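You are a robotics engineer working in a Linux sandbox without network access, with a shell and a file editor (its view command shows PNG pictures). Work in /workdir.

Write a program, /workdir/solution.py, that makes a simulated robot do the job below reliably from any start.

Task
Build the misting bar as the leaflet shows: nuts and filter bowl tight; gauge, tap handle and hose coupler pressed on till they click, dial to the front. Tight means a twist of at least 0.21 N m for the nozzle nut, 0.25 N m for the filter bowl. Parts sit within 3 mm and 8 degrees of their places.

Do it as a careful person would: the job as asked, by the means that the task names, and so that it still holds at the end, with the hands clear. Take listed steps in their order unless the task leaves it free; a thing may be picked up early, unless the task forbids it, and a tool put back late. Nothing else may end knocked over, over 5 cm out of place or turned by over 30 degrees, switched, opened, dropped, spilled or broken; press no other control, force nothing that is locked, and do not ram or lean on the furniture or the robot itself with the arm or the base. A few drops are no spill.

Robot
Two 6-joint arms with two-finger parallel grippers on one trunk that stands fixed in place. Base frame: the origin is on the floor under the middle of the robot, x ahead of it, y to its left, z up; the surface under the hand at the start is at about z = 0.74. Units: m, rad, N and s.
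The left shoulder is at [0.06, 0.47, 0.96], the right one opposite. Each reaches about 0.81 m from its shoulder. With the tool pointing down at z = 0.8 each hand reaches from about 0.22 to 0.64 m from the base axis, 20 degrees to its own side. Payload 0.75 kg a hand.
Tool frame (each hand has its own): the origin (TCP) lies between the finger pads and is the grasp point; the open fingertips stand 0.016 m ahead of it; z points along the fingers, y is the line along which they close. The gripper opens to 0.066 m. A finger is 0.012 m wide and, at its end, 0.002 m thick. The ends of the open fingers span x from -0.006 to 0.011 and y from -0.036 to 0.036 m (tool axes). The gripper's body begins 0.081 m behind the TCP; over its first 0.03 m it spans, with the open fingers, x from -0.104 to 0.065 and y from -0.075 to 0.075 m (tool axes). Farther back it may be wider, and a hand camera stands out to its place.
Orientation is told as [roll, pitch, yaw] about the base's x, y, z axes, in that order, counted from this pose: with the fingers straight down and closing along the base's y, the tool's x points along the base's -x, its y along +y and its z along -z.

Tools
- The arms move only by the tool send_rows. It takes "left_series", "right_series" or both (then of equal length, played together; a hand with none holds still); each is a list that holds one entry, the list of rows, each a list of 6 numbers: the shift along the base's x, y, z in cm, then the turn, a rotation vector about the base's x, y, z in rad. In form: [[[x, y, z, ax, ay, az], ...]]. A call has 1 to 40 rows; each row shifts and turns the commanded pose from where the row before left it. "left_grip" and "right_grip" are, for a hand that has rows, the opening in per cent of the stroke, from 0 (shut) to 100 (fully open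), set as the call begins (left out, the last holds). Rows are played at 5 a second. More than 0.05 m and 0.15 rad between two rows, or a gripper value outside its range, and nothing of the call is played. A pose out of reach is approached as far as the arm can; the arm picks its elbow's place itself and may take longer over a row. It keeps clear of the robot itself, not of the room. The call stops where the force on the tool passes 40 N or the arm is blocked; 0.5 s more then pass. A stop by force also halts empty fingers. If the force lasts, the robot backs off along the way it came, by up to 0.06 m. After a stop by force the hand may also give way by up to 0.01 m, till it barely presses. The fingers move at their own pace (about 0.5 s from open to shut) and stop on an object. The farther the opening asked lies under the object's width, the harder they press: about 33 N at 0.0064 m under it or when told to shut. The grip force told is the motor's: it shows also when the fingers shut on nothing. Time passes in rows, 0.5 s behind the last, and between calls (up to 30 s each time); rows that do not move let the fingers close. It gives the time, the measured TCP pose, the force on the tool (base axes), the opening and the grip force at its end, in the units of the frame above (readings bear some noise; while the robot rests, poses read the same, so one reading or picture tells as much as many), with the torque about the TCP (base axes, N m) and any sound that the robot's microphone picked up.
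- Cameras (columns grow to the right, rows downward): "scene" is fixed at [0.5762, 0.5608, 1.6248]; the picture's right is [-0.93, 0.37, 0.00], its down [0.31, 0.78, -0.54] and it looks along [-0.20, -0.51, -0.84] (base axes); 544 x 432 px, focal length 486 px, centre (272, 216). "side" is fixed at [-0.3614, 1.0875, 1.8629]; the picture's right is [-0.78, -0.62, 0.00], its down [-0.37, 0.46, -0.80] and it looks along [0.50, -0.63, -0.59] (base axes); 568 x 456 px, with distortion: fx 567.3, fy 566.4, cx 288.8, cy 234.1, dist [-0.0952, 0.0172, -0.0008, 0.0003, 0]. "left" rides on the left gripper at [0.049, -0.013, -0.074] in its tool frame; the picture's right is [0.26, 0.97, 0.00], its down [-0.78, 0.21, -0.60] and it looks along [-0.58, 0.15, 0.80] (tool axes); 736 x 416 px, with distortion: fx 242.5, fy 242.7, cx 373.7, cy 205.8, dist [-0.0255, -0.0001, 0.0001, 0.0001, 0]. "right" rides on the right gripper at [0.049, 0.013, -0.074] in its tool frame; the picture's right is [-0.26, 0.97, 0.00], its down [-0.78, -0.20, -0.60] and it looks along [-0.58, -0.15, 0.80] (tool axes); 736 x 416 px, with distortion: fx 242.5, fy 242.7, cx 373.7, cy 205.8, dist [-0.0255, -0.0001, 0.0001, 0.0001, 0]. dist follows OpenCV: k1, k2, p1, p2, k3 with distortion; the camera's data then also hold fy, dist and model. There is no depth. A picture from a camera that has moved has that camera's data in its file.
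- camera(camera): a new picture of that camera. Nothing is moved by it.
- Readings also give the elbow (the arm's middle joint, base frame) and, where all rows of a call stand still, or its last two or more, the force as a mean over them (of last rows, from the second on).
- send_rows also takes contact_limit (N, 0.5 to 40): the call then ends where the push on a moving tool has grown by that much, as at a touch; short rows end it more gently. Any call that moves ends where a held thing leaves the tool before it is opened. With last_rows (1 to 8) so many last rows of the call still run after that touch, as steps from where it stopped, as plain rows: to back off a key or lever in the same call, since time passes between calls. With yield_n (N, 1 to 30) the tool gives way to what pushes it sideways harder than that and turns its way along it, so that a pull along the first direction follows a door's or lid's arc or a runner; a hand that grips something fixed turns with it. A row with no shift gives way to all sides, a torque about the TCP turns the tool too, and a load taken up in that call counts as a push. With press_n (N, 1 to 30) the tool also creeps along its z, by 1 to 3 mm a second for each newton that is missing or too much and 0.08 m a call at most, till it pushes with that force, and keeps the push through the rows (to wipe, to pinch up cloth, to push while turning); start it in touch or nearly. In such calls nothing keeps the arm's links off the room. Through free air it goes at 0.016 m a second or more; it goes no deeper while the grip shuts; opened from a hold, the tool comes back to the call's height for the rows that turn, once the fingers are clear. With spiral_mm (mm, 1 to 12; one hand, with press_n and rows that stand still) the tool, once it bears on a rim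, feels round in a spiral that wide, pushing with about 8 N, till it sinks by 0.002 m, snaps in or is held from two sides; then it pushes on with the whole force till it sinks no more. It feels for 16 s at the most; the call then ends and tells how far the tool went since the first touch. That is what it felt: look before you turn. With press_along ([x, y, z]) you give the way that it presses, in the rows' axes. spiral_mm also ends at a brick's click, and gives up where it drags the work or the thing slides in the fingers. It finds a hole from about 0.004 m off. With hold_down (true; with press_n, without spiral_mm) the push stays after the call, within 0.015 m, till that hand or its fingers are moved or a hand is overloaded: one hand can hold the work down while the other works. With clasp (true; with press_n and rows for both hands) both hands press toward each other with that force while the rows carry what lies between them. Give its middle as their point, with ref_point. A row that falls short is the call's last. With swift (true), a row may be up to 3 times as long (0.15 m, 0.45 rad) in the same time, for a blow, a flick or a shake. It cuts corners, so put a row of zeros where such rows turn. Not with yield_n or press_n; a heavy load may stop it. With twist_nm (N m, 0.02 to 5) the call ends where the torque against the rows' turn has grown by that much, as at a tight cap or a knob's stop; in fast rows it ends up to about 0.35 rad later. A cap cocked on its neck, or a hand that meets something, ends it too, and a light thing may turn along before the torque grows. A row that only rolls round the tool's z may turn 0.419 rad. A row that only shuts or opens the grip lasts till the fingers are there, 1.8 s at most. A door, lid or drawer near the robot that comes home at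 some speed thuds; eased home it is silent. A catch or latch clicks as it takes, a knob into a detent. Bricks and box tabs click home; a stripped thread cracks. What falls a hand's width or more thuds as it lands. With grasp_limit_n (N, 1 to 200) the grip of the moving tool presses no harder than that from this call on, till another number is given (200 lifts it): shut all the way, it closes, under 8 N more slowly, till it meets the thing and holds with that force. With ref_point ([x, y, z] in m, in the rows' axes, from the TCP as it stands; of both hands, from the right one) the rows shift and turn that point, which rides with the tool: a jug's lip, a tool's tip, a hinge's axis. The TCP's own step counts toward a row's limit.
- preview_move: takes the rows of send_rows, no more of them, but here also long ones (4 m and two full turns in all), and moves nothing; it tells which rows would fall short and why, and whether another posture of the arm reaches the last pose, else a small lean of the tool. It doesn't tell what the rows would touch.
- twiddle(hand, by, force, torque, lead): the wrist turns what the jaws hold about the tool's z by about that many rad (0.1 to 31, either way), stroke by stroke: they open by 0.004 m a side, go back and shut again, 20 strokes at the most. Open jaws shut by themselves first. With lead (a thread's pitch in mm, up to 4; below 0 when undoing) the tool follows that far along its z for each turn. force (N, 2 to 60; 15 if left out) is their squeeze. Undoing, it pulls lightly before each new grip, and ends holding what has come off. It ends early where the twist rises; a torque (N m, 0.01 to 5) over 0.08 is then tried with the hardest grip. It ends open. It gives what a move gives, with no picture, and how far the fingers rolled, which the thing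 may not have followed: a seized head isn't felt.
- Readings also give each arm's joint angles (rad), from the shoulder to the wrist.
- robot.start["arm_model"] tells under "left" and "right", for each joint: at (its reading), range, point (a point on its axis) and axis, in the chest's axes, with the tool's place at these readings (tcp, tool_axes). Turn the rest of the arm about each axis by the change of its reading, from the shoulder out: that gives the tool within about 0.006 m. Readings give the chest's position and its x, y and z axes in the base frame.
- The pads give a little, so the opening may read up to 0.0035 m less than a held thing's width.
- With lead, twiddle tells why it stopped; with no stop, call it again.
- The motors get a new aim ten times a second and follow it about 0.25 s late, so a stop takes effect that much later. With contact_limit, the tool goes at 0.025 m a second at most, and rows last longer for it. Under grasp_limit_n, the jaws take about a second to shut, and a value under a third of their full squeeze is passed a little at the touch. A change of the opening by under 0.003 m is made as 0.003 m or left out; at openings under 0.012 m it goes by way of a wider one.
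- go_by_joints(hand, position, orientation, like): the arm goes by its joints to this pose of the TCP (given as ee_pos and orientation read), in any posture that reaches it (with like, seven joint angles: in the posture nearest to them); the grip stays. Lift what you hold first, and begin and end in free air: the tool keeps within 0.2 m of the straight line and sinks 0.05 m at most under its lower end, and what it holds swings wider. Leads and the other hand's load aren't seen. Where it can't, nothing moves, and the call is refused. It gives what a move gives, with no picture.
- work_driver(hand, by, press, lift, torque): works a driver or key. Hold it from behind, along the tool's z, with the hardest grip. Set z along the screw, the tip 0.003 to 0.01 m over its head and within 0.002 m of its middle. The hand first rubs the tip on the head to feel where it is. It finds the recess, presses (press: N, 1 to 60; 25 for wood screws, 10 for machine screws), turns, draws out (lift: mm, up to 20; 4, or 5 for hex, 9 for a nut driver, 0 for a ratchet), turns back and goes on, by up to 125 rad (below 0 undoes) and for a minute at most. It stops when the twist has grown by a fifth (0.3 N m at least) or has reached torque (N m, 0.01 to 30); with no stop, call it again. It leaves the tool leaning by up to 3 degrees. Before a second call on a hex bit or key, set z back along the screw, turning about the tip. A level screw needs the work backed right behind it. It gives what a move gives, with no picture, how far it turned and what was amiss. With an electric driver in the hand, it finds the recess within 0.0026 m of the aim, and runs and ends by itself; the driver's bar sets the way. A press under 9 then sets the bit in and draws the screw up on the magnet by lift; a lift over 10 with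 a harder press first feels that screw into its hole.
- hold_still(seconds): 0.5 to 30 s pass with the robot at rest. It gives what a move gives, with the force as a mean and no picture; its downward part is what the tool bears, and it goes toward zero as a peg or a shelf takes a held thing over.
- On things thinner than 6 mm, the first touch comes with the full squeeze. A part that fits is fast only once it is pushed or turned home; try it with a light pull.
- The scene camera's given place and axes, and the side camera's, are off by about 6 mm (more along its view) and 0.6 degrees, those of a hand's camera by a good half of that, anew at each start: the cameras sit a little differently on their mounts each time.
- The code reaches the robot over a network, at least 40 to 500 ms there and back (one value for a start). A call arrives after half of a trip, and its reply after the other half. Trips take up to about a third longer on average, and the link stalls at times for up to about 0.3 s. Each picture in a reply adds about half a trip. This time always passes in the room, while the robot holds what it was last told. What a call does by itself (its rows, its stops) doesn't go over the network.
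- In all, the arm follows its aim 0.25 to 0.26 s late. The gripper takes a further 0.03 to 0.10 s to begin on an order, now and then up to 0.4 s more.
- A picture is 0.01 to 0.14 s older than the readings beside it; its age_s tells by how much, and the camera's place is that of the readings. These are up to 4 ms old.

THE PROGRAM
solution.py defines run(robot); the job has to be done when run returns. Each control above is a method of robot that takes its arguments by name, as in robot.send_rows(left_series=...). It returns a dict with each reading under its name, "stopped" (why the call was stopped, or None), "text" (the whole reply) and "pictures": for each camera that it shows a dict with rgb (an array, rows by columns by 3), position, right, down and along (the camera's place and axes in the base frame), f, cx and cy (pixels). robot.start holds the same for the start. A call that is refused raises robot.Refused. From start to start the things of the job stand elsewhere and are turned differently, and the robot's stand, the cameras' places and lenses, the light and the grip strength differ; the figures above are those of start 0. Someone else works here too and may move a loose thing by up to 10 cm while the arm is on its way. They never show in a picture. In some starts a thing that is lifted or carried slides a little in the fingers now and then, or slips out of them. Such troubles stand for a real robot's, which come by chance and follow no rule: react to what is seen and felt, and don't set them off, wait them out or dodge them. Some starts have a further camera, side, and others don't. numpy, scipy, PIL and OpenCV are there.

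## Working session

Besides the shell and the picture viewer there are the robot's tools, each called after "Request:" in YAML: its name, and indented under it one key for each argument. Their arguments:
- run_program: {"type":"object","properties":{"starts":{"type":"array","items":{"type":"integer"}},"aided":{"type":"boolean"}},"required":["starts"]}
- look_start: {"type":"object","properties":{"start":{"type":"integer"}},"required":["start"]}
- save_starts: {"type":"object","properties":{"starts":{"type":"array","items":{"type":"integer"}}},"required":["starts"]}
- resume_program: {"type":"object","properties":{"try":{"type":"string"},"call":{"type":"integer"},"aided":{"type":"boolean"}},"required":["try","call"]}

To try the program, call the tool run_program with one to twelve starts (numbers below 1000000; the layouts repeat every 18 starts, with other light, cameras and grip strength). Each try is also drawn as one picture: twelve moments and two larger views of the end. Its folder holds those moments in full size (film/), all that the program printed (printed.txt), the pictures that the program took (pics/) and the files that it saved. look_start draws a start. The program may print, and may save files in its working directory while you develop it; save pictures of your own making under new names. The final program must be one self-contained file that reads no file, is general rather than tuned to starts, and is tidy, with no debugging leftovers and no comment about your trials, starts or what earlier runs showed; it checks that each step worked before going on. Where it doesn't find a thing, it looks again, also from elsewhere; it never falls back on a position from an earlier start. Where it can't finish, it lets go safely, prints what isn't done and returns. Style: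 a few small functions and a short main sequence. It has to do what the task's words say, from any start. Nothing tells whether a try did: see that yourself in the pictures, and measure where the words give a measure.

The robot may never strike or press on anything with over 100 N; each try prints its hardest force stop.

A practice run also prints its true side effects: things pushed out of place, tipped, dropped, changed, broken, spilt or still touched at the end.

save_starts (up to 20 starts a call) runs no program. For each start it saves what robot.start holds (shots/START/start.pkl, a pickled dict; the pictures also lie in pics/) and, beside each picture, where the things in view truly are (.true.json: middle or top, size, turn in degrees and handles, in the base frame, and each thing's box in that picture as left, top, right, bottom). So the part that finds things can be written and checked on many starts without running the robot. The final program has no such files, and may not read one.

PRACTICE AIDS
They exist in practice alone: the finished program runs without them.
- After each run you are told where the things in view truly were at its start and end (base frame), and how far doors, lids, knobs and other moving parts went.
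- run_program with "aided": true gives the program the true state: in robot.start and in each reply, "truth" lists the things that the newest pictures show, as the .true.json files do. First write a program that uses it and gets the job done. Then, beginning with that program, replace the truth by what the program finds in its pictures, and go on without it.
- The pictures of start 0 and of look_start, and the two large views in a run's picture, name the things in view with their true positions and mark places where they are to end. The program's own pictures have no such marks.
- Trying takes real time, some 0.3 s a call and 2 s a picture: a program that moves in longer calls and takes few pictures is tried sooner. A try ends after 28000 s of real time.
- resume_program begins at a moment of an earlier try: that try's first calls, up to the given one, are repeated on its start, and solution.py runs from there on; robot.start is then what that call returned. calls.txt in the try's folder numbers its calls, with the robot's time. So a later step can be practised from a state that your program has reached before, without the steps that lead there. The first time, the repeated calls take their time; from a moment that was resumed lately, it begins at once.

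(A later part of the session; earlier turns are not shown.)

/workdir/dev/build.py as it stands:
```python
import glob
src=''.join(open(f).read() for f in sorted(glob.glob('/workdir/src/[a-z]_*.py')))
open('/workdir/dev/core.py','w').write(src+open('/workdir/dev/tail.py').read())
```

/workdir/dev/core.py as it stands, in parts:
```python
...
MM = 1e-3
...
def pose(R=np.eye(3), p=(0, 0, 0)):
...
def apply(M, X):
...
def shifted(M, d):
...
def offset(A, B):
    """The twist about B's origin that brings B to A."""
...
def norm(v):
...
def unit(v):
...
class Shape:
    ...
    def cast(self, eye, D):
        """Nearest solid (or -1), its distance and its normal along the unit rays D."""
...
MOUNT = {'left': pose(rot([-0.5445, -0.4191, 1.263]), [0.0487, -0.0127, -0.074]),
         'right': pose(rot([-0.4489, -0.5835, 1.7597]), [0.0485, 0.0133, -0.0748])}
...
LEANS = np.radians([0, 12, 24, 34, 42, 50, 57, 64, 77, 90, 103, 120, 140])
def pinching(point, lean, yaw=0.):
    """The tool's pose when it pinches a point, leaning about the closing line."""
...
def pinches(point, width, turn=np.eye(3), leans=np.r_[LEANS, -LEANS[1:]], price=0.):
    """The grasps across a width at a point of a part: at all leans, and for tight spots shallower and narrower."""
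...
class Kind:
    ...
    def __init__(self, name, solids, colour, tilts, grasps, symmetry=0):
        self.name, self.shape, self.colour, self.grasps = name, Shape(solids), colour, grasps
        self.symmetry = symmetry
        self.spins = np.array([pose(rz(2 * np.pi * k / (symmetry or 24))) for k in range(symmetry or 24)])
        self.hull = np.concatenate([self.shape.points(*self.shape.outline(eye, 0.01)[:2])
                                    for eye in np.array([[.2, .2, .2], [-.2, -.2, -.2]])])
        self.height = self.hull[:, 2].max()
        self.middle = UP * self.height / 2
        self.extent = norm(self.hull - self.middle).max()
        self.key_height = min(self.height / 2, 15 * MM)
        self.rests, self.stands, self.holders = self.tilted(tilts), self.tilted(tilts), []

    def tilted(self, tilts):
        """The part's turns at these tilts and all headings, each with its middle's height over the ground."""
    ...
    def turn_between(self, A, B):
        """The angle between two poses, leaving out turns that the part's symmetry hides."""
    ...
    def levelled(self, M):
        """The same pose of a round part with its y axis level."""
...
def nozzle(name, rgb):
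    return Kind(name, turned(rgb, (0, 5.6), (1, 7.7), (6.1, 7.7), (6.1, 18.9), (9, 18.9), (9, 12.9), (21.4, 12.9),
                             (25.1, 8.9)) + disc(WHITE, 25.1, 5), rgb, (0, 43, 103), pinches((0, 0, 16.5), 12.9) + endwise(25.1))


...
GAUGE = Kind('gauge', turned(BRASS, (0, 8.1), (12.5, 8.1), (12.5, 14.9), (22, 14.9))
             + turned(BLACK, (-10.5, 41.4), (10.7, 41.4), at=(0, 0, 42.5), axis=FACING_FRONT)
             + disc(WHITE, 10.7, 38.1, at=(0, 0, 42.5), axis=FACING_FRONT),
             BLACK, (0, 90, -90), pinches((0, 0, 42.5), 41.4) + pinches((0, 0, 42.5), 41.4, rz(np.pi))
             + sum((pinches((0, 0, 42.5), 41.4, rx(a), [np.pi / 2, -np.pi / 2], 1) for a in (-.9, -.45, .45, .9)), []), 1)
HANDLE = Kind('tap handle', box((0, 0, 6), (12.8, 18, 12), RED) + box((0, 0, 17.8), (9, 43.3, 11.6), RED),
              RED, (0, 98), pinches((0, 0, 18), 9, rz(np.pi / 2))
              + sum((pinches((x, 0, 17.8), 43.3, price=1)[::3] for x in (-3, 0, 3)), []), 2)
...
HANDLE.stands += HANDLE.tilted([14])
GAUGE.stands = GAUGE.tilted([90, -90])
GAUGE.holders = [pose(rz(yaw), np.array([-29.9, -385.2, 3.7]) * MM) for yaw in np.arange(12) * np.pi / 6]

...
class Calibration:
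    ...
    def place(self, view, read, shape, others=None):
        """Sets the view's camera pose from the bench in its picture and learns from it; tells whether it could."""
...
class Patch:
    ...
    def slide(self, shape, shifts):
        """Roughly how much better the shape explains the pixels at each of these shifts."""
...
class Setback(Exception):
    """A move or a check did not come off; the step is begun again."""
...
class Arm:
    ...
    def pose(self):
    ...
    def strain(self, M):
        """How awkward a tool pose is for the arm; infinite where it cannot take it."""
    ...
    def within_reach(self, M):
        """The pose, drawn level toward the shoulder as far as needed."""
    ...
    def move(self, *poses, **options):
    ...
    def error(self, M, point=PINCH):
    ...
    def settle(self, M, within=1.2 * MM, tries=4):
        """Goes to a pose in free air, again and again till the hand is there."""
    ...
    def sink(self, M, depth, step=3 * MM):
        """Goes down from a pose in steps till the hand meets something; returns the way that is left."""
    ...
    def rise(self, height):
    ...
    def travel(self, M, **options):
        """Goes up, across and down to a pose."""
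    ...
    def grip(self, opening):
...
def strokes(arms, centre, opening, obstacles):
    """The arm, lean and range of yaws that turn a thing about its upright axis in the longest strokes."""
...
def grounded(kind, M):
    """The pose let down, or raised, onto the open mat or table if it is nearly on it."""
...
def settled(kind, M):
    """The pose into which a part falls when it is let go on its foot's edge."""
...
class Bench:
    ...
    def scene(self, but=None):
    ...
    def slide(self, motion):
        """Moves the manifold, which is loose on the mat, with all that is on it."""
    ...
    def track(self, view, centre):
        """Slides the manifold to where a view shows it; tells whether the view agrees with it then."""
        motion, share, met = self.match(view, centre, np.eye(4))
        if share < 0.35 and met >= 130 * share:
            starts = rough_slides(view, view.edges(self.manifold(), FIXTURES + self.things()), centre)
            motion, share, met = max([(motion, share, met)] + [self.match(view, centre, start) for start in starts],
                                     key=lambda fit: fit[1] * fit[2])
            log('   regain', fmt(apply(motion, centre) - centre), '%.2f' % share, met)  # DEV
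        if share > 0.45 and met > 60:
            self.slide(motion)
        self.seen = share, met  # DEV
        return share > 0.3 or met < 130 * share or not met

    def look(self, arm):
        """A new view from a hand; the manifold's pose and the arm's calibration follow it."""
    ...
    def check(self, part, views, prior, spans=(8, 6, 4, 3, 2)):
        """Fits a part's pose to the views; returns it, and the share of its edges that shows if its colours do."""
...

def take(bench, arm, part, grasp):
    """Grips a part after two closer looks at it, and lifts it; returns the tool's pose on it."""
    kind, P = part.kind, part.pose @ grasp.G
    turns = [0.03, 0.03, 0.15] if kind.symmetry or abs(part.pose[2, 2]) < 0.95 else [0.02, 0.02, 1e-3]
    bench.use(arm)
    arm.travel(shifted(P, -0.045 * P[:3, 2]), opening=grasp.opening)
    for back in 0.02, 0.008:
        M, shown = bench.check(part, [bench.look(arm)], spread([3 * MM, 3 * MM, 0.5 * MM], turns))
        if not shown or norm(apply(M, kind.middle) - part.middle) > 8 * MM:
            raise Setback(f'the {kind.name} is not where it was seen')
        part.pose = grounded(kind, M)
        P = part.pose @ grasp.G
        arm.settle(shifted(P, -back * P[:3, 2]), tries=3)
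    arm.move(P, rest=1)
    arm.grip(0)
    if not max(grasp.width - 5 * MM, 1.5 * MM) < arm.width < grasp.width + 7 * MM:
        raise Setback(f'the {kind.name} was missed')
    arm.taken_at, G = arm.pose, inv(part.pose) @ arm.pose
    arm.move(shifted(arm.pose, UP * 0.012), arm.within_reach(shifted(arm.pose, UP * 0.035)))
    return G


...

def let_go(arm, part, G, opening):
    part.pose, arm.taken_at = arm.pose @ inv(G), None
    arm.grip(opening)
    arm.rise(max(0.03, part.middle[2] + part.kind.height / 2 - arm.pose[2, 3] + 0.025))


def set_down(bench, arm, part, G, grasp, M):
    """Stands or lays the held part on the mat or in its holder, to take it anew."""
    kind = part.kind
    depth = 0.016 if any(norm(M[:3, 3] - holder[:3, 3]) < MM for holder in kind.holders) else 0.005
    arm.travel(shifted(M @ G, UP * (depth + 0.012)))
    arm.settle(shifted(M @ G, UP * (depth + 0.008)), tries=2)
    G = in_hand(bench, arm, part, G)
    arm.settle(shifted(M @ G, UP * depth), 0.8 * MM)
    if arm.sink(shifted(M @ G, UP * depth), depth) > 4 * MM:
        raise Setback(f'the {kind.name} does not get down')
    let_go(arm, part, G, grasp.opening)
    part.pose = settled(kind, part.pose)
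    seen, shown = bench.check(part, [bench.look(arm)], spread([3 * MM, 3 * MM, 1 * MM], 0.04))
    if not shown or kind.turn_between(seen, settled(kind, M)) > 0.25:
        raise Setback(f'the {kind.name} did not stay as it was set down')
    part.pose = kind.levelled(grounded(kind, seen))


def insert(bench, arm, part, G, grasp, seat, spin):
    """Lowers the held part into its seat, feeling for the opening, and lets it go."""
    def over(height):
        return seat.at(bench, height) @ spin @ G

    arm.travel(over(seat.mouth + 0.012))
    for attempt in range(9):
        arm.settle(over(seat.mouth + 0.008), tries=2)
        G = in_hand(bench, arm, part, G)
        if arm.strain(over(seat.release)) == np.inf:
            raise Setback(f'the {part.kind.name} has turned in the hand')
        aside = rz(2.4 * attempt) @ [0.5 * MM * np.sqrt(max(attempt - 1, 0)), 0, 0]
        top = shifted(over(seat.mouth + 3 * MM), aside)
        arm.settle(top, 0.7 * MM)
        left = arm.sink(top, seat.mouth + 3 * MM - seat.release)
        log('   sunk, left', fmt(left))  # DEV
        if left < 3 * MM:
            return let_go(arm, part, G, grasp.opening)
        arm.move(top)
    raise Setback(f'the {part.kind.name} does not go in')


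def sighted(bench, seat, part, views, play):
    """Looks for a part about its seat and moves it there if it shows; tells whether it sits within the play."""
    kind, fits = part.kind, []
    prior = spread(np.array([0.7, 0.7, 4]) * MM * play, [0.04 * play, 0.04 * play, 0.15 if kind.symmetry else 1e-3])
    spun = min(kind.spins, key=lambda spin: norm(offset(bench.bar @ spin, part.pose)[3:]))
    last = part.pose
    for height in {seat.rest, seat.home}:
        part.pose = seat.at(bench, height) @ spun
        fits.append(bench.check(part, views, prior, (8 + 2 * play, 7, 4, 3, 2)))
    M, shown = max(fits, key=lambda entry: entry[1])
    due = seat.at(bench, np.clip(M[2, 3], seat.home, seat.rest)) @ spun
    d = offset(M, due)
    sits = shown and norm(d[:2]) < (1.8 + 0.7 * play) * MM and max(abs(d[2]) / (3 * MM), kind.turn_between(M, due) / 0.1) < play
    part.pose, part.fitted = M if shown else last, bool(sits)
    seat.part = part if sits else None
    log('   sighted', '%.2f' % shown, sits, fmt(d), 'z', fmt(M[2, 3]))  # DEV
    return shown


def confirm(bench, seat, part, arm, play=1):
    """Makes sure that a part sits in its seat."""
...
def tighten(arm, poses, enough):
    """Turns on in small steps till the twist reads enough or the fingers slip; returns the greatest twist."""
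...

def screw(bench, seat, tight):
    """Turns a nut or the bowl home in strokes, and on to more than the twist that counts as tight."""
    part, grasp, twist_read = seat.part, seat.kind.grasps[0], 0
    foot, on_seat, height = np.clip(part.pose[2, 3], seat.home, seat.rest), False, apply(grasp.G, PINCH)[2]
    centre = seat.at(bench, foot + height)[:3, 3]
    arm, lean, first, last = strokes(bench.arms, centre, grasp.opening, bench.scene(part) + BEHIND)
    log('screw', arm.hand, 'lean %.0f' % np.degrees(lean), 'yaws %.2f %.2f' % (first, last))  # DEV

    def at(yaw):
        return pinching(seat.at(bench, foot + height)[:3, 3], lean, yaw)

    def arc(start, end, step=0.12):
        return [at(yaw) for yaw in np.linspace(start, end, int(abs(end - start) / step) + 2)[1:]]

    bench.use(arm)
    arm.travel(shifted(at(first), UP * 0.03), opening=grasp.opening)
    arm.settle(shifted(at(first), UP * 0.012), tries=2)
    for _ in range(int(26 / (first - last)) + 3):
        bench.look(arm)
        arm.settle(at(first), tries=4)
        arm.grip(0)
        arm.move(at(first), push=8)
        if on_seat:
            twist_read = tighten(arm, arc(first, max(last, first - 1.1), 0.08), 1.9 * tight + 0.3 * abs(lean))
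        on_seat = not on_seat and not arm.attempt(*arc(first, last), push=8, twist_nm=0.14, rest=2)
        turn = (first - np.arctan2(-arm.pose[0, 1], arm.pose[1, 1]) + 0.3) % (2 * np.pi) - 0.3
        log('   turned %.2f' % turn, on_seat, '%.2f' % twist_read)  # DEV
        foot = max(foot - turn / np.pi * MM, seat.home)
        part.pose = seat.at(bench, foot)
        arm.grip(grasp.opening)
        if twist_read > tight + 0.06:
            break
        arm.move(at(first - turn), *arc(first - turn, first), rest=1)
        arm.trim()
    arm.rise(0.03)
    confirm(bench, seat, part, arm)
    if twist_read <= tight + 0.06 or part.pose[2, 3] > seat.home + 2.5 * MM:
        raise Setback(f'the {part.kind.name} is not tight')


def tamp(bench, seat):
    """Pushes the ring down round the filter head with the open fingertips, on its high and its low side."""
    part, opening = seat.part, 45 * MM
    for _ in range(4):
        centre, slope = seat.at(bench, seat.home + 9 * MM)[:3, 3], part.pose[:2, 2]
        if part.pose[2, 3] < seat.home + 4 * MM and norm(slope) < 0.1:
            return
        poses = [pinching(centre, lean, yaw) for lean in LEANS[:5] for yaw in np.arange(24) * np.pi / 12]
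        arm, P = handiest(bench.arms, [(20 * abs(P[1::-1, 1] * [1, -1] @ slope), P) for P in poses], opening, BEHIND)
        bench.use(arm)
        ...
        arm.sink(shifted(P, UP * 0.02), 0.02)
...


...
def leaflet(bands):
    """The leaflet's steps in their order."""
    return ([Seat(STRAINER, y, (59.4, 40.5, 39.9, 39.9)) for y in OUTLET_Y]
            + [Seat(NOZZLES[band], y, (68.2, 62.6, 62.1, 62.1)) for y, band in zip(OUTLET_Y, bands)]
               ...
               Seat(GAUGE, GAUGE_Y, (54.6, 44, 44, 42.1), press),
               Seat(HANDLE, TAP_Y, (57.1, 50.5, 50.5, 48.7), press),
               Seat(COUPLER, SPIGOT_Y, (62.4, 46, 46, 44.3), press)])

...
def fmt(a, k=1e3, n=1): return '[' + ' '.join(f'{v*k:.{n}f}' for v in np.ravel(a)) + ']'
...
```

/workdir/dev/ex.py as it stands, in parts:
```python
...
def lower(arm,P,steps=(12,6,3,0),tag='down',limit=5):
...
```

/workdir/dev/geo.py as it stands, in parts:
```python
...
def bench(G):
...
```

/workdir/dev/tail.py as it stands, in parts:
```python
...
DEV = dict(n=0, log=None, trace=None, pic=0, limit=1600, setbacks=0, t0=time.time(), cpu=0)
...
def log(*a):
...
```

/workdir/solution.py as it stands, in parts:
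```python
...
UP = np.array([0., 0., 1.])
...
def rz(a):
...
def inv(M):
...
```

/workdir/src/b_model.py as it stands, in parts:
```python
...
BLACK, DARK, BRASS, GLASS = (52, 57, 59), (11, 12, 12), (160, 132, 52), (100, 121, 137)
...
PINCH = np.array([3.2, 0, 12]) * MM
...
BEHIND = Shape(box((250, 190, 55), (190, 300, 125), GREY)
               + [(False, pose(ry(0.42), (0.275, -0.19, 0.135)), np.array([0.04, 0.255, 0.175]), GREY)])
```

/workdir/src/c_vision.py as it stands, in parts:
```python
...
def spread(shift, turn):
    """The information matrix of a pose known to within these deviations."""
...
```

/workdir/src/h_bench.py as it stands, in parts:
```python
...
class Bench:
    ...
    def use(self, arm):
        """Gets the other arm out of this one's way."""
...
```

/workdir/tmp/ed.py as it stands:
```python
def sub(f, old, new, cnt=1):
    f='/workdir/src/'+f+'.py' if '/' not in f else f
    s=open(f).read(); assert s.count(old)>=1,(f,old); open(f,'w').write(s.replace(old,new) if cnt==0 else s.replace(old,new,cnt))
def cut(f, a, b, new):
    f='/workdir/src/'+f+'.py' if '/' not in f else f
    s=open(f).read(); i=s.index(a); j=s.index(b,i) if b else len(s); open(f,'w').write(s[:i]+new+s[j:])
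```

```bash
cd /workdir; python - <<'E'
import sys; sys.path.insert(0,'/workdir/dev')
from off import *
for lean in np.r_[-LEANS[::-1],LEANS[1:]]:
    G=pose(p=np.array([0,0,42.5])*MM)@pinching(np.zeros(3),lean); eye=(G@MOUNT['right'])[:3,3]
    X=np.array([[x,y,z] for z in (0,4,8,12,16,20) for x,y in ((0,4.05),(0,-4.05))])*MM
    who=GAUGE.shape.cast(eye,unit(X*[1,.9,1]+[0,0,.0003]-eye))[0]
    print('%4.0f'%np.degrees(lean),fmt(eye),who)
E
awk '$1>=975 && $1<=1230' runs/025_start0/notes.txt | grep -v -e 'sighted.*True' | cut -c1-170
```

```text
-140 [90.5 13.3 5.1] [0 0 0 0 0 0 0 0 1 1 1 1]
-120 [97.8 13.3 38.3] [0 0 0 0 0 0 1 1 1 1 1 2]
-103 [94.8 13.3 67.1] [0 0 0 0 0 1 1 1 1 2 2 2]
 -90 [86.8 13.3 87.8] [0 0 0 0 1 1 1 1 2 2 2 2]
 -77 [74.4 13.3 106.2] [0 0 1 1 1 2 2 2 2 2 2 2]
 -64 [58.2 13.3 121.3] [0 2 2 2 2 2 2 2 2 2 2 2]
 -57 [48.1 13.3 127.8] [2 2 2 2 2 2 2 2 2 2 2 2]
 -50 [37.4 13.3 133.0] [2 2 2 2 2 2 2 2 2 2 2 2]
 -42 [24.4 13.3 137.3] [2 2 2 2 2 2 2 2 2 2 2 2]
 -34 [11.0 13.3 139.8] [2 2 2 2 2 2 2 2 2 2 2 2]
 -24 [-6.1 13.3 140.2] [2 2 2 2 2 2 2 2 2 2 2 2]
 -12 [-26.3 13.3 136.8] [3 3 3 3 2 3 2 2 2 2 2 2]
  -0 [-45.3 13.3 129.3] [3 3 3 3 3 3 3 3 3 3 3 3]
  12 [-62.4 13.3 118.0] [0 1 2 3 3 3 3 3 3 3 3 3]
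  24 [-76.7 13.3 103.4] [0 0 0 1 1 1 3 3 3 3 3 3]
  34 [-86.1 13.3 89.1] [0 0 0 0 1 1 1 1 3 3 3 3]
  42 [-91.7 13.3 76.7] [0 0 0 0 1 1 1 1 2 2 3 3]
  50 [-95.6 13.3 63.6] [0 0 0 0 0 0 1 1 1 1 3 3]
  57 [-97.5 13.3 51.8] [0 0 0 0 0 0 1 1 1 1 2 3]
  64 [-97.9 13.3 39.8] [0 0 0 0 0 0 1 1 1 1 2 2]
  77 [-94.8 13.3 17.9] [0 0 0 0 0 0 1 1 1 1 1 1]
  90 [-86.8 13.3 -2.8] [0 0 0 0 0 0 0 0 1 1 1 1]
 103 [-74.4 13.3 -21.2] [0 0 0 0 0 0 0 0 1 1 1 1]
 120 [-52.5 13.3 -40.1] [0 0 0 0 0 0 0 0 1 1 1 1]
 140 [-21.1 13.3 -53.1] [0 0 0 0 0 0 0 0 1 0 1 0]
979    turned 0.09 False 0.55
982 == STEP 15 gauge real 2055 cpu 259
982 gauge direct right cost 0.0 lean 0 w [41.4] [-30.2 -385.0 3.8] tilt 0 dir 180 yaw -0 -> [-31.5 -94.6 44.0] tilt 0 dir 138 yaw 13
995    in hand [-0.4 -0.3 1.2 -1.1 -5.1 2.5]
1002    sunk, left [10.4]
1006    in hand [-0.1 -0.0 0.1 -0.0 -1.0 -0.4]
1014    sunk, left [10.4]
1018    in hand [0.1 -0.0 -0.0 -0.0 1.1 0.9]
1025    sunk, left [10.2]
1029    in hand [0.2 0.0 -0.0 -0.0 6.3 -0.1]
1032    sunk, left [10.2]
1036    in hand [0.1 -0.0 -0.0 -0.0 2.1 0.7]
1040    sunk, left [10.4]
1043    in hand [0.1 0.0 -0.0 -0.0 3.4 -0.0]
1050    sunk, left [10.3]
1054    in hand [-0.0 0.0 0.0 0.0 -0.3 -0.7]
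1062    sunk, left [10.0]
1065    in hand [0.4 -0.0 -0.1 -0.1 9.8 0.7]
1072    sunk, left [10.4]
1076    in hand [0.2 0.0 -0.0 0.0 3.9 0.1]
1084    sunk, left [10.1]
1085 SETBACK the gauge does not go in
1101 found gauge 165 [-103.1 -352.9 13.0] tilt 92 dir -19 yaw 161
1101 gauge detour right cost 5.5 lean 57 w [41.4] [-103.1 -352.9 13.0] tilt 92 dir -19 yaw 161 -> [-29.9 -385.2 3.7] tilt 0 dir 0 yaw -90
1106 SETBACK the gauge is not where it was seen
1113 found gauge 135 [-36.0 -396.0 13.7] tilt 93 dir 130 yaw -50
1113 gauge detour right cost 32.3 lean 103 w [41.4] [-36.0 -396.0 13.7] tilt 93 dir 130 yaw -50 -> [-135.8 -129.7 10.8] tilt 90 dir -140 yaw 40
1126    in hand [1.3 -0.1 -2.3 0.2 31.2 -4.7]
1129 SETBACK the gauge does not get down
1148 found gauge 747 [-58.0 -411.3 11.6] tilt 91 dir 103 yaw -77
1148 gauge detour right cost 7.9 lean 42 w [41.4] [-58.0 -411.3 11.6] tilt 91 dir 103 yaw -77 -> [-29.9 -385.2 3.7] tilt 0 dir 0 yaw -60
1162    in hand [0.4 -0.0 -0.8 -0.7 -2.9 0.7]
1173 gauge direct right cost 0.3 lean 12 w [41.4] [-29.2 -385.4 3.4] tilt 1 dir 125 yaw -60 -> [-32.0 -94.3 44.0] tilt 0 dir 138 yaw 13
1186    in hand [0.5 0.1 0.3 -0.5 4.8 -3.5]
1197    sunk, left [-0.8]
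1218 == STEP 16 tap handle real 2307 cpu 293
1218 tap handle detour right cost 6.9 lean 57 w [43.3] [-112.1 -322.0 8.2] tilt 99 dir 89 yaw -91 -> [-160.5 -147.2 1.5] tilt 14 dir -80 yaw 100
```

```bash
cd /workdir/tmp; python - <<'E'
from ed import *
sub('h_bench','if share < 0.35 and met >= 130 * share:','if share < 0.35 and met > 130 * share:')
sub('h_bench','return share > 0.3 or met < 130 * share or not met','return share > 0.3 or met <= 130 * share')
sub('b_parts','''             BLACK, (0, 90, -90), pinches((0, 0, 42.5), 41.4) + pinches((0, 0, 42.5), 41.4, rz(np.pi))
''','''             BLACK, (0, 90, -90),
             sum((pinches((0, 0, 42.5), 41.4, rz(yaw), [lean], 2 * (-1.2 < lean < 0.3))
                  for yaw in (0, np.pi) for lean in np.r_[LEANS, -LEANS[1:]]), [])
''')
sub('b_parts','        self.symmetry = symmetry\n','        self.symmetry, self.wobble = symmetry, 0.012\n')
sub('b_parts','GAUGE.stands = GAUGE.tilted([90, -90])\n','GAUGE.stands, GAUGE.wobble = GAUGE.tilted([90, -90]), 0.06\n')
sub('b_parts','pinches((0, 0, 16.5), 12.9)','pinches((0, 0, 17.5), 12.9)')
cut('i_job','def take(bench','def let_go(','''def grip(arm, part, grasp):
    arm.grip(0)
    if not max(grasp.width - 5 * MM, 1.5 * MM) < arm.width < grasp.width + 7 * MM:
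        raise Setback(f'the {part.kind.name} was missed')


def take(bench, arm, part, grasp):
    """Grips a part after two closer looks at it, and lifts it; returns the tool's pose on it."""
    kind, P = part.kind, part.pose @ grasp.G
    tilt = max(kind.wobble, 0.025)
    turns = [tilt, tilt, 0.15 if kind.symmetry or abs(part.pose[2, 2]) < 0.95 else 1e-3]
    bench.use(arm)
    arm.travel(shifted(P, -0.045 * P[:3, 2]), opening=grasp.opening)
    for back in 0.02, 0.008:
        M, shown = bench.check(part, [bench.look(arm)], spread([3 * MM, 3 * MM, 0.5 * MM], turns))
        if not shown or norm(apply(M, kind.middle) - part.middle) > 8 * MM:
            raise Setback(f'the {kind.name} is not where it was seen')
        part.pose = grounded(kind, M)
        P = part.pose @ grasp.G
        arm.settle(shifted(P, -back * P[:3, 2]), tries=3)
    arm.move(P, rest=1)
    grip(arm, part, grasp)
    arm.taken_at, G = arm.pose, inv(part.pose) @ arm.pose
    arm.move(shifted(arm.pose, UP * 0.012), arm.within_reach(shifted(arm.pose, UP * 0.035)))
    return G @ pose(p=(0, -apply(inv(grasp.G) @ G, PINCH)[1], 0))


def in_hand(bench, arm, part, G):
    """Looks at the held part; returns the tool's pose on it."""
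    part.pose = arm.pose @ inv(G)
    view, axes, wobble = bench.look(arm), np.kron(np.eye(2), arm.pose[:3, :3]), part.kind.wobble
    tool = view.C @ inv(arm.calibration.mount)
    part.pose = tool @ inv(G)
    firm = axes @ spread([1.5 * MM, 0.7 * MM, 1.5 * MM], wobble) @ axes.T
    slid = axes @ spread([3 * MM, 0.7 * MM, 3 * MM], [2 * wobble, 0.2, 2 * wobble]) @ axes.T
    fits = [bench.check(part, [view], firm), bench.check(part, [view], slid),
            bench.check(part, [view], slid, (16, 11, 7, 4, 3, 2))]
    M, shown = max(fits, key=lambda entry: entry[1] + 0.1 * (entry is fits[0]))
    if not shown:
        raise Setback(f'the {part.kind.name} does not show in the hand as it was taken')
    log('   in hand', '%.2f' % shown, fmt(offset(inv(inv(M) @ tool), inv(G))))  # DEV
    return inv(M) @ tool


''')
cut('i_job','def set_down(','def sighted(','''def lower(bench, arm, part, G, grasp, place, depth):
    """Lowers the held part to the pose place(), feeling for an opening so far above it, and lets it go."""
    def over(height):
        return shifted(place() @ G, UP * (depth + height))

    arm.travel(over(0.012))
    for attempt in range(12):
        arm.settle(over(0.008), tries=2)
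        G = in_hand(bench, arm, part, G)
        if arm.strain(over(-depth)) == np.inf:
            raise Setback(f'the {part.kind.name} has turned in the hand')
        top = shifted(over(3 * MM), rz(2.4 * attempt) @ [0.6 * MM * np.sqrt(max(attempt - 1, 0)), 0, 0])
        arm.settle(top, 0.7 * MM)
        left = arm.sink(top, depth + 3 * MM)
        log('   sunk, left', fmt(left))  # DEV
        if left < 3 * MM:
            return let_go(arm, part, G, grasp.opening)
        arm.move(top)
    raise Setback(f'the {part.kind.name} does not go in')


def set_down(bench, arm, part, G, grasp, M):
    """Stands or lays the held part on the mat or in its holder, to take it anew."""
    kind = part.kind
    in_holder = any(norm(M[:3, 3] - holder[:3, 3]) < MM for holder in kind.holders)
    lower(bench, arm, part, G, grasp, lambda: M, 12.5 * MM if in_holder else 2 * MM)
    part.pose = settled(kind, part.pose)
    seen, shown = bench.check(part, [bench.look(arm)], spread([3 * MM, 3 * MM, 1 * MM], 0.04))
    if not shown or kind.turn_between(seen, settled(kind, M)) > 0.25:
        raise Setback(f'the {kind.name} did not stay as it was set down')
    part.pose = kind.levelled(grounded(kind, seen))


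''')
sub('i_job','        insert(bench, arm, part, G, grasp, seat, spin)\n','        lower(bench, arm, part, G, grasp, lambda: seat.at(bench, seat.release) @ spin, seat.mouth - seat.release)\n')
cut('i_job','def screw(bench','def tamp(','''def screw(bench, seat, tight):
    """Turns a nut or the bowl home in strokes, and on to more than the twist that counts as tight."""
    part, grasp, twist_read, pull = seat.part, seat.kind.grasps[0], 0, np.zeros(3)
    foot, on_seat, height = np.clip(part.pose[2, 3], seat.home, seat.rest), False, apply(grasp.G, PINCH)[2]
    centre = seat.at(bench, foot + height)[:3, 3]
    arm, lean, first, last = strokes(bench.arms, centre, grasp.opening, bench.scene(part) + BEHIND)
    log('screw', arm.hand, 'lean %.0f' % np.degrees(lean), 'yaws %.2f %.2f' % (first, last))  # DEV

    def at(yaw):
        return pinching(seat.at(bench, foot + height)[:3, 3], lean, yaw)

    def arc(start, end, step=0.12, aside=0):
        yaws = np.linspace(start, end, int(abs(end - start) / step) + 2)[1:]
        return [shifted(at(yaw), aside * (first - yaw) / (first - last)) for yaw in yaws]

    bench.use(arm)
    arm.travel(shifted(at(first), UP * 0.03), opening=grasp.opening)
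    arm.settle(shifted(at(first), UP * 0.012), tries=2)
    for _ in range(int(26 / (first - last)) + 3):
        bench.look(arm)
        arm.settle(at(first), tries=4)
        grip(arm, part, grasp)
        arm.move(at(first), push=8)
        if on_seat:
            twist_read = tighten(arm, arc(first, max(last, first - 1.1), 0.08), 1.9 * tight + 0.3 * abs(lean))
        on_seat = not on_seat and not arm.attempt(*arc(first, last, aside=pull), push=8, twist_nm=0.14, rest=2)
        turn = (first - np.arctan2(-arm.pose[0, 1], arm.pose[1, 1]) + 0.3) % (2 * np.pi) - 0.3
        drag = -arm.error(at(first - turn))[:3] * [1, 1, 0]
        log('   turned %.2f' % turn, on_seat, '%.2f' % twist_read, 'drag', fmt(drag[:2]), 'pull', fmt(pull[:2]), 'at', fmt(seat.at(bench, 0)[:2, 3] - [0, seat.y]))  # DEV
        pull = np.clip(pull - 0.7 * drag, -8 * MM, 8 * MM)
        bench.slide(pose(p=0.7 * drag))
        foot = max(foot - turn / np.pi * MM, seat.home)
        part.pose = seat.at(bench, foot)
        arm.grip(grasp.opening)
        if twist_read > tight + 0.06:
            break
        arm.move(at(first - turn), *arc(first - turn, first), rest=1)
    arm.rise(0.03)
    confirm(bench, seat, part, arm)
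    if twist_read <= tight + 0.06 or part.pose[2, 3] > seat.home + 2.5 * MM:
        raise Setback(f'the {part.kind.name} is not tight')


''')
sub('i_job','(59.4, 40.5, 39.9, 39.9)','(59.4, 42, 39.9, 39.9)')
sub('i_job','(57.1, 50.5, 50.5, 48.7)','(57.1, 50.5, 50.5, 47.8)')
E
cd ..; python mk.py dev "range(18)" s=8; grep -n 'sunk\|in hand' tmp/*.py | head
```

```text
1737 lines
tmp/ih.py:7:        if 'in hand' in l or 'show in the hand' in l:
```

Request:
run_program:
  starts: [8,15,22,24,29,30]

```text
start 8: the program ran to its end; ended at 2061 s after 817 calls; force stops 1, the hardest at 40 N; side effects: none; picture: runs/027_start8/film.png
truly, at the start (base frame, m): misting manifold middle [0.495, 0.07, 0.78], turned -90.0 degrees; tip strainer middle [0.328, 0.378, 0.756], turned 70.0 degrees; misting nozzle middle [0.437, 0.459, 0.76], turned 144.0 degrees; tip strainer middle [0.402, 0.385, 0.762], turned -56.0 degrees; misting nozzle middle [0.501, 0.388, 0.76], turned 144.0 degrees; tip strainer middle [0.305, 0.387, 0.762], turned 101.0 degrees; misting nozzle middle [0.425, 0.504, 0.76], turned -97.0 degrees; tip strainer middle [0.308, 0.462, 0.762], turned 58.0 degrees; misting nozzle middle [0.59, 0.38, 0.76], turned -4.0 degrees; sealing ring middle [0.465, -0.23, 0.759], turned -90.0 degrees; filter screen middle [0.573, -0.353, 0.775], turned -91.0 degrees; nozzle nut middle [0.315, 0.509, 0.761], turned 109.0 degrees; nozzle nut middle [0.499, 0.468, 0.761], turned -148.0 degrees; nozzle nut middle [0.405, 0.301, 0.761], turned 1.0 degrees; nozzle nut middle [0.55, 0.472, 0.761], turned -90.0 degrees; filter bowl middle [0.555, -0.23, 0.776], turned -90.0 degrees
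truly, at the end (base frame, m): misting manifold middle [0.492, 0.071, 0.78], turned -90.0 degrees; tip strainer middle [0.492, 0.109, 0.803], turned -60.0 degrees; misting nozzle middle [0.491, 0.168, 0.823], turned 111.0 degrees; tip strainer middle [0.491, 0.167, 0.803], turned 3.0 degrees; misting nozzle middle [0.491, 0.225, 0.823], turned -159.0 degrees; tip strainer middle [0.491, 0.283, 0.803], turned 86.0 degrees; misting nozzle middle [0.491, 0.283, 0.823], turned -128.0 degrees; tip strainer middle [0.491, 0.225, 0.803], turned 27.0 degrees; misting nozzle middle [0.491, 0.109, 0.823], turned -51.0 degrees; sealing ring middle [0.468, 0.041, 0.783], turned -112.0 degrees; filter screen middle [0.573, -0.352, 0.775], turned -91.0 degrees; nozzle nut middle [0.492, 0.167, 0.811], turned 62.0 degrees; nozzle nut middle [0.491, 0.283, 0.811], turned 168.0 degrees; nozzle nut middle [0.491, 0.225, 0.811], turned -16.0 degrees; nozzle nut middle [0.492, 0.109, 0.811], turned -166.0 degrees; filter bowl middle [0.555, -0.229, 0.776], turned -90.0 degrees
the sealing ring is not where it was seen
the right arm was stopped: stopped in row 1 (right hand): the force on the tool passed its limit at 40 N (the readings are from after the stop); the commanded pose is now the measured one
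the sealing ring does not sit in its place
the sealing ring cannot be reached
the sealing ring cannot be reached
the sealing ring cannot be reached
the sealing ring cannot be reached
no sealing ring is to be seen
the sealing ring cannot be reached
ABORT setbacks

start 15: the program ran to its end; ended at 2596 s after 1209 calls; force stops 0; side effects: none; picture: runs/027_start15/film.png
truly, at the start (base frame, m): misting manifold middle [0.536, -0.067, 0.78], turned -92.0 degrees; tip strainer middle [0.577, 0.355, 0.762], turned 180.0 degrees; misting nozzle middle [0.38, 0.258, 0.756], turned -73.0 degrees; tip strainer middle [0.362, 0.191, 0.762], turned 144.0 degrees; misting nozzle middle [0.645, 0.325, 0.76], turned -43.0 degrees; tip strainer middle [0.374, 0.32, 0.762], turned 64.0 degrees; misting nozzle middle [0.563, 0.25, 0.759], turned 160.0 degrees; tip strainer middle [0.637, 0.175, 0.762], turned 70.0 degrees; misting nozzle middle [0.582, 0.306, 0.76], turned 26.0 degrees; sealing ring middle [0.497, -0.366, 0.759], turned -92.0 degrees; filter screen middle [0.621, -0.557, 0.767], turned -91.0 degrees; nozzle nut middle [0.437, 0.171, 0.761], turned 156.0 degrees; nozzle nut middle [0.484, 0.337, 0.761], turned -92.0 degrees; nozzle nut middle [0.534, 0.356, 0.761], turned 28.0 degrees; nozzle nut middle [0.652, 0.279, 0.761], turned 83.0 degrees; filter bowl middle [0.609, -0.383, 0.776], turned 172.0 degrees
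truly, at the end (base frame, m): misting manifold middle [0.532, -0.066, 0.78], turned -91.0 degrees; tip strainer middle [0.535, 0.088, 0.803], turned 149.0 degrees; misting nozzle middle [0.534, 0.03, 0.823], turned 145.0 degrees; tip strainer middle [0.536, 0.146, 0.803], turned 160.0 degrees; misting nozzle middle [0.535, 0.088, 0.823], turned -74.0 degrees; tip strainer middle [0.532, -0.027, 0.803], turned -162.0 degrees; misting nozzle middle [0.535, 0.147, 0.823], turned 137.0 degrees; tip strainer middle [0.534, 0.03, 0.803], turned 57.0 degrees; misting nozzle middle [0.532, -0.027, 0.823], turned 71.0 degrees; sealing ring middle [0.53, -0.1, 0.796], turned -60.0 degrees; filter screen middle [0.532, -0.1, 0.821], turned -31.0 degrees; nozzle nut middle [0.533, -0.028, 0.811], turned 31.0 degrees; nozzle nut middle [0.534, 0.088, 0.811], turned -125.0 degrees; nozzle nut middle [0.535, 0.146, 0.811], turned -1.0 degrees; nozzle nut middle [0.534, 0.03, 0.811], turned 34.0 degrees; filter bowl middle [0.531, -0.101, 0.826], turned -164.0 degrees
the orange nozzle does not show in the hand as it was taken
the orange nozzle has turned in the hand

start 22: the program ran to its end; ended at 2188 s after 925 calls; force stops 0; side effects: none; picture: runs/027_start22/film.png
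truly, at the start (base frame, m): misting manifold middle [0.445, -0.03, 0.78], turned -90.0 degrees; tip strainer middle [0.31, 0.409, 0.762], turned 147.0 degrees; misting nozzle middle [0.269, 0.406, 0.76], turned 122.0 degrees; tip strainer middle [0.296, 0.283, 0.762], turned -10.0 degrees; misting nozzle middle [0.276, 0.359, 0.76], turned 93.0 degrees; tip strainer middle [0.296, 0.33, 0.762], turned -10.0 degrees; misting nozzle middle [0.535, 0.313, 0.76], turned -36.0 degrees; tip strainer middle [0.329, 0.223, 0.762], turned 79.0 degrees; misting nozzle middle [0.536, 0.203, 0.76], turned -18.0 degrees; sealing ring middle [0.415, -0.33, 0.759], turned -90.0 degrees; filter screen middle [0.454, -0.396, 0.775], turned -80.0 degrees; nozzle nut middle [0.273, 0.212, 0.761], turned 58.0 degrees; nozzle nut middle [0.38, 0.372, 0.761], turned -90.0 degrees; nozzle nut middle [0.44, 0.372, 0.761], turned -90.0 degrees; nozzle nut middle [0.5, 0.372, 0.761], turned -90.0 degrees; filter bowl middle [0.318, -0.261, 0.776], turned -177.0 degrees
truly, at the end (base frame, m): misting manifold middle [0.443, -0.03, 0.78], turned -90.0 degrees; tip strainer middle [0.442, 0.124, 0.803], turned 117.0 degrees; misting nozzle middle [0.441, 0.182, 0.823], turned 105.0 degrees; tip strainer middle [0.442, 0.008, 0.803], turned 61.0 degrees; misting nozzle middle [0.441, 0.125, 0.823], turned 76.0 degrees; tip strainer middle [0.441, 0.182, 0.803], turned -10.0 degrees; misting nozzle middle [0.442, 0.067, 0.823], turned -83.0 degrees; tip strainer middle [0.442, 0.066, 0.803], turned 108.0 degrees; misting nozzle middle [0.442, 0.009, 0.823], turned -21.0 degrees; sealing ring middle [0.444, -0.065, 0.796], turned -17.0 degrees; filter screen middle [0.443, -0.065,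 0.821], turned -50.0 degrees; nozzle nut middle [0.442, 0.066, 0.811], turned 40.0 degrees; nozzle nut middle [0.442, 0.182, 0.811], turned -120.0 degrees; nozzle nut middle [0.442, 0.124, 0.811], turned -136.0 degrees; nozzle nut middle [0.443, 0.008, 0.811], turned -139.0 degrees; filter bowl middle [0.443, -0.065, 0.826], turned 176.0 degrees
the tip strainer is not where it was seen
the tap handle is not where it was seen
the hose coupler is not where it was seen

start 24: the program ran to its end; ended at 1691 s after 773 calls; force stops 0; side effects: none; picture: runs/027_start24/film.png
truly, at the start (base frame, m): misting manifold middle [0.495, -0.03, 0.78], turned -90.0 degrees; tip strainer middle [0.325, 0.332, 0.762], turned 145.0 degrees; misting nozzle middle [0.315, 0.394, 0.76], turned -162.0 degrees; tip strainer middle [0.395, 0.218, 0.756], turned -45.0 degrees; misting nozzle middle [0.582, 0.257, 0.76], turned 30.0 degrees; tip strainer middle [0.363, 0.225, 0.762], turned 171.0 degrees; misting nozzle middle [0.434, 0.405, 0.76], turned -99.0 degrees; tip strainer middle [0.306, 0.233, 0.762], turned 100.0 degrees; misting nozzle middle [0.565, 0.209, 0.76], turned 174.0 degrees; sealing ring middle [0.465, -0.33, 0.759], turned -90.0 degrees; filter screen middle [0.505, -0.41, 0.775], turned 175.0 degrees; nozzle nut middle [0.399, 0.355, 0.761], turned 14.0 degrees; nozzle nut middle [0.509, 0.368, 0.761], turned -158.0 degrees; nozzle nut middle [0.343, 0.284, 0.761], turned -81.0 degrees; nozzle nut middle [0.588, 0.383, 0.761], turned 60.0 degrees; filter bowl middle [0.555, -0.33, 0.776], turned -90.0 degrees
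truly, at the end (base frame, m): misting manifold middle [0.493, -0.029, 0.78], turned -90.0 degrees; tip strainer middle [0.492, 0.126, 0.803], turned 129.0 degrees; misting nozzle middle [0.492, 0.184, 0.823], turned -179.0 degrees; tip strainer middle [0.493, 0.01, 0.803], turned -91.0 degrees; misting nozzle middle [0.493, 0.01, 0.823], turned -1.0 degrees; tip strainer middle [0.493, 0.067, 0.803], turned -147.0 degrees; misting nozzle middle [0.493, 0.067, 0.823], turned -130.0 degrees; tip strainer middle [0.492, 0.183, 0.803], turned 115.0 degrees; misting nozzle middle [0.492, 0.126, 0.823], turned 174.0 degrees; sealing ring middle [0.548, -0.076, 0.755], turned -158.0 degrees; filter screen middle [0.505, -0.41, 0.775], turned 175.0 degrees; nozzle nut middle [0.493, 0.067, 0.811], turned -5.0 degrees; nozzle nut middle [0.492, 0.183, 0.811], turned 178.0 degrees; nozzle nut middle [0.493, 0.009, 0.811], turned -59.0 degrees; nozzle nut middle [0.493, 0.125, 0.811], turned -14.0 degrees; filter bowl middle [0.555, -0.33, 0.776], turned -90.0 degrees
the left arm was stopped: stopped in row 12 (left hand): the held thing left the tool; the commanded pose is now the measured one
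the tip strainer is not where it was seen
the tip strainer is not where it was seen
the left arm was stopped: stopped in row 6 (left hand): the held thing left the tool; the commanded pose is now the measured one
the sealing ring does not sit in its place
the sealing ring cannot be reached
the sealing ring is not where it was seen
the sealing ring cannot be reached
the sealing ring cannot be reached
ABORT setbacks

start 29: the program ran to its end; ended at 1342 s after 659 calls; force stops 0; side effects: none; picture: runs/027_start29/film.png
truly, at the start (base frame, m): misting manifold middle [0.495, 0.02, 0.78], turned -90.0 degrees; tip strainer middle [0.533, 0.429, 0.762], turned -46.0 degrees; misting nozzle middle [0.564, 0.397, 0.756], turned 0.0 degrees; tip strainer middle [0.493, 0.338, 0.76], turned 172.0 degrees; misting nozzle middle [0.427, 0.443, 0.76], turned 175.0 degrees; tip strainer middle [0.579, 0.331, 0.762], turned 108.0 degrees; misting nozzle middle [0.486, 0.419, 0.76], turned 135.0 degrees; tip strainer middle [0.578, 0.266, 0.762], turned 79.0 degrees; misting nozzle middle [0.532, 0.338, 0.759], turned -97.0 degrees; sealing ring middle [0.465, -0.28, 0.759], turned -90.0 degrees; filter screen middle [0.545, -0.454, 0.753], turned 180.0 degrees; nozzle nut middle [0.302, 0.253, 0.761], turned 77.0 degrees; nozzle nut middle [0.317, 0.346, 0.761], turned 8.0 degrees; nozzle nut middle [0.318, 0.405, 0.761], turned 96.0 degrees; nozzle nut middle [0.375, 0.436, 0.761], turned -176.0 degrees; filter bowl middle [0.31, -0.254, 0.776], turned 138.0 degrees
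truly, at the end (base frame, m): misting manifold middle [0.492, 0.021, 0.78], turned -89.0 degrees; tip strainer middle [0.49, 0.233, 0.803], turned -61.0 degrees; misting nozzle middle [0.491, 0.117, 0.823], turned -50.0 degrees; tip strainer middle [0.491, 0.117, 0.803], turned 46.0 degrees; misting nozzle middle [0.491, 0.175, 0.823], turned 142.0 degrees; tip strainer middle [0.491, 0.175, 0.803], turned 62.0 degrees; misting nozzle middle [0.49, 0.233, 0.823], turned 118.0 degrees; tip strainer middle [0.491, 0.059, 0.803], turned -4.0 degrees; misting nozzle middle [0.492, 0.059, 0.823], turned 5.0 degrees; sealing ring middle [0.465, -0.28, 0.759], turned -90.0 degrees; filter screen middle [0.545, -0.454, 0.753], turned 180.0 degrees; nozzle nut middle [0.49, 0.233, 0.811], turned 77.0 degrees; nozzle nut middle [0.492, 0.059, 0.814], turned -28.0 degrees; nozzle nut middle [0.491, 0.175, 0.811], turned -1.0 degrees; nozzle nut middle [0.491, 0.117, 0.811], turned 169.0 degrees; filter bowl middle [0.31, -0.254, 0.776], turned 138.0 degrees
the tip strainer is not where it was seen
the left arm was stopped: stopped in row 5 (left hand): the held thing left the tool; the commanded pose is now the measured one
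the left hand does not get to its place
the left hand does not get to its place
the left hand does not get to its place
the left hand does not get to its place
the left hand does not get to its place
the left hand does not get to its place
the left hand does not get to its place
ABORT setbacks

start 30: the program ran to its end; ended at 1887 s after 1037 calls; force stops 0; side effects: none; picture: runs/027_start30/film.png
truly, at the start (base frame, m): misting manifold middle [0.495, -0.08, 0.78], turned -90.0 degrees; tip strainer middle [0.41, 0.353, 0.762], turned 176.0 degrees; misting nozzle middle [0.426, 0.3, 0.756], turned -169.0 degrees; tip strainer middle [0.594, 0.183, 0.762], turned -65.0 degrees; misting nozzle middle [0.503, 0.288, 0.76], turned 99.0 degrees; tip strainer middle [0.386, 0.237, 0.762], turned -1.0 degrees; misting nozzle middle [0.312, 0.264, 0.76], turned 38.0 degrees; tip strainer middle [0.55, 0.205, 0.765], turned -90.0 degrees; misting nozzle middle [0.37, 0.291, 0.76], turned -63.0 degrees; sealing ring middle [0.465, -0.38, 0.759], turned -90.0 degrees; filter screen middle [0.538, -0.504, 0.775], turned 43.0 degrees; nozzle nut middle [0.555, 0.326, 0.761], turned -59.0 degrees; nozzle nut middle [0.599, 0.268, 0.761], turned 35.0 degrees; nozzle nut middle [0.369, 0.159, 0.761], turned -103.0 degrees; nozzle nut middle [0.302, 0.312, 0.761], turned -159.0 degrees; filter bowl middle [0.323, -0.432, 0.776], turned -41.0 degrees
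truly, at the end (base frame, m): misting manifold middle [0.491, -0.078, 0.78], turned -89.0 degrees; tip strainer middle [0.489, 0.134, 0.803], turned 146.0 degrees; misting nozzle middle [0.49, 0.018, 0.823], turned 43.0 degrees; tip strainer middle [0.49, 0.018, 0.803], turned -81.0 degrees; misting nozzle middle [0.49, -0.04, 0.823], turned -36.0 degrees; tip strainer middle [0.49, 0.076, 0.803], turned 28.0 degrees; misting nozzle middle [0.489, 0.134, 0.823], turned 38.0 degrees; tip strainer middle [0.49, -0.04, 0.803], turned -136.0 degrees; misting nozzle middle [0.489, 0.076, 0.823], turned -51.0 degrees; sealing ring middle [0.491, -0.113, 0.796], turned -17.0 degrees; filter screen middle [0.491, -0.113, 0.821], turned 88.0 degrees; nozzle nut middle [0.489, 0.076, 0.811], turned -107.0 degrees; nozzle nut middle [0.49, 0.018, 0.811], turned -31.0 degrees; nozzle nut middle [0.491, -0.04, 0.811], turned 135.0 degrees; nozzle nut middle [0.488, 0.134, 0.811], turned 167.0 degrees; filter bowl middle [0.492, -0.113, 0.826], turned 87.0 degrees
the tip strainer was missed
the tip strainer was missed
the tip strainer was missed
the tip strainer was missed
```

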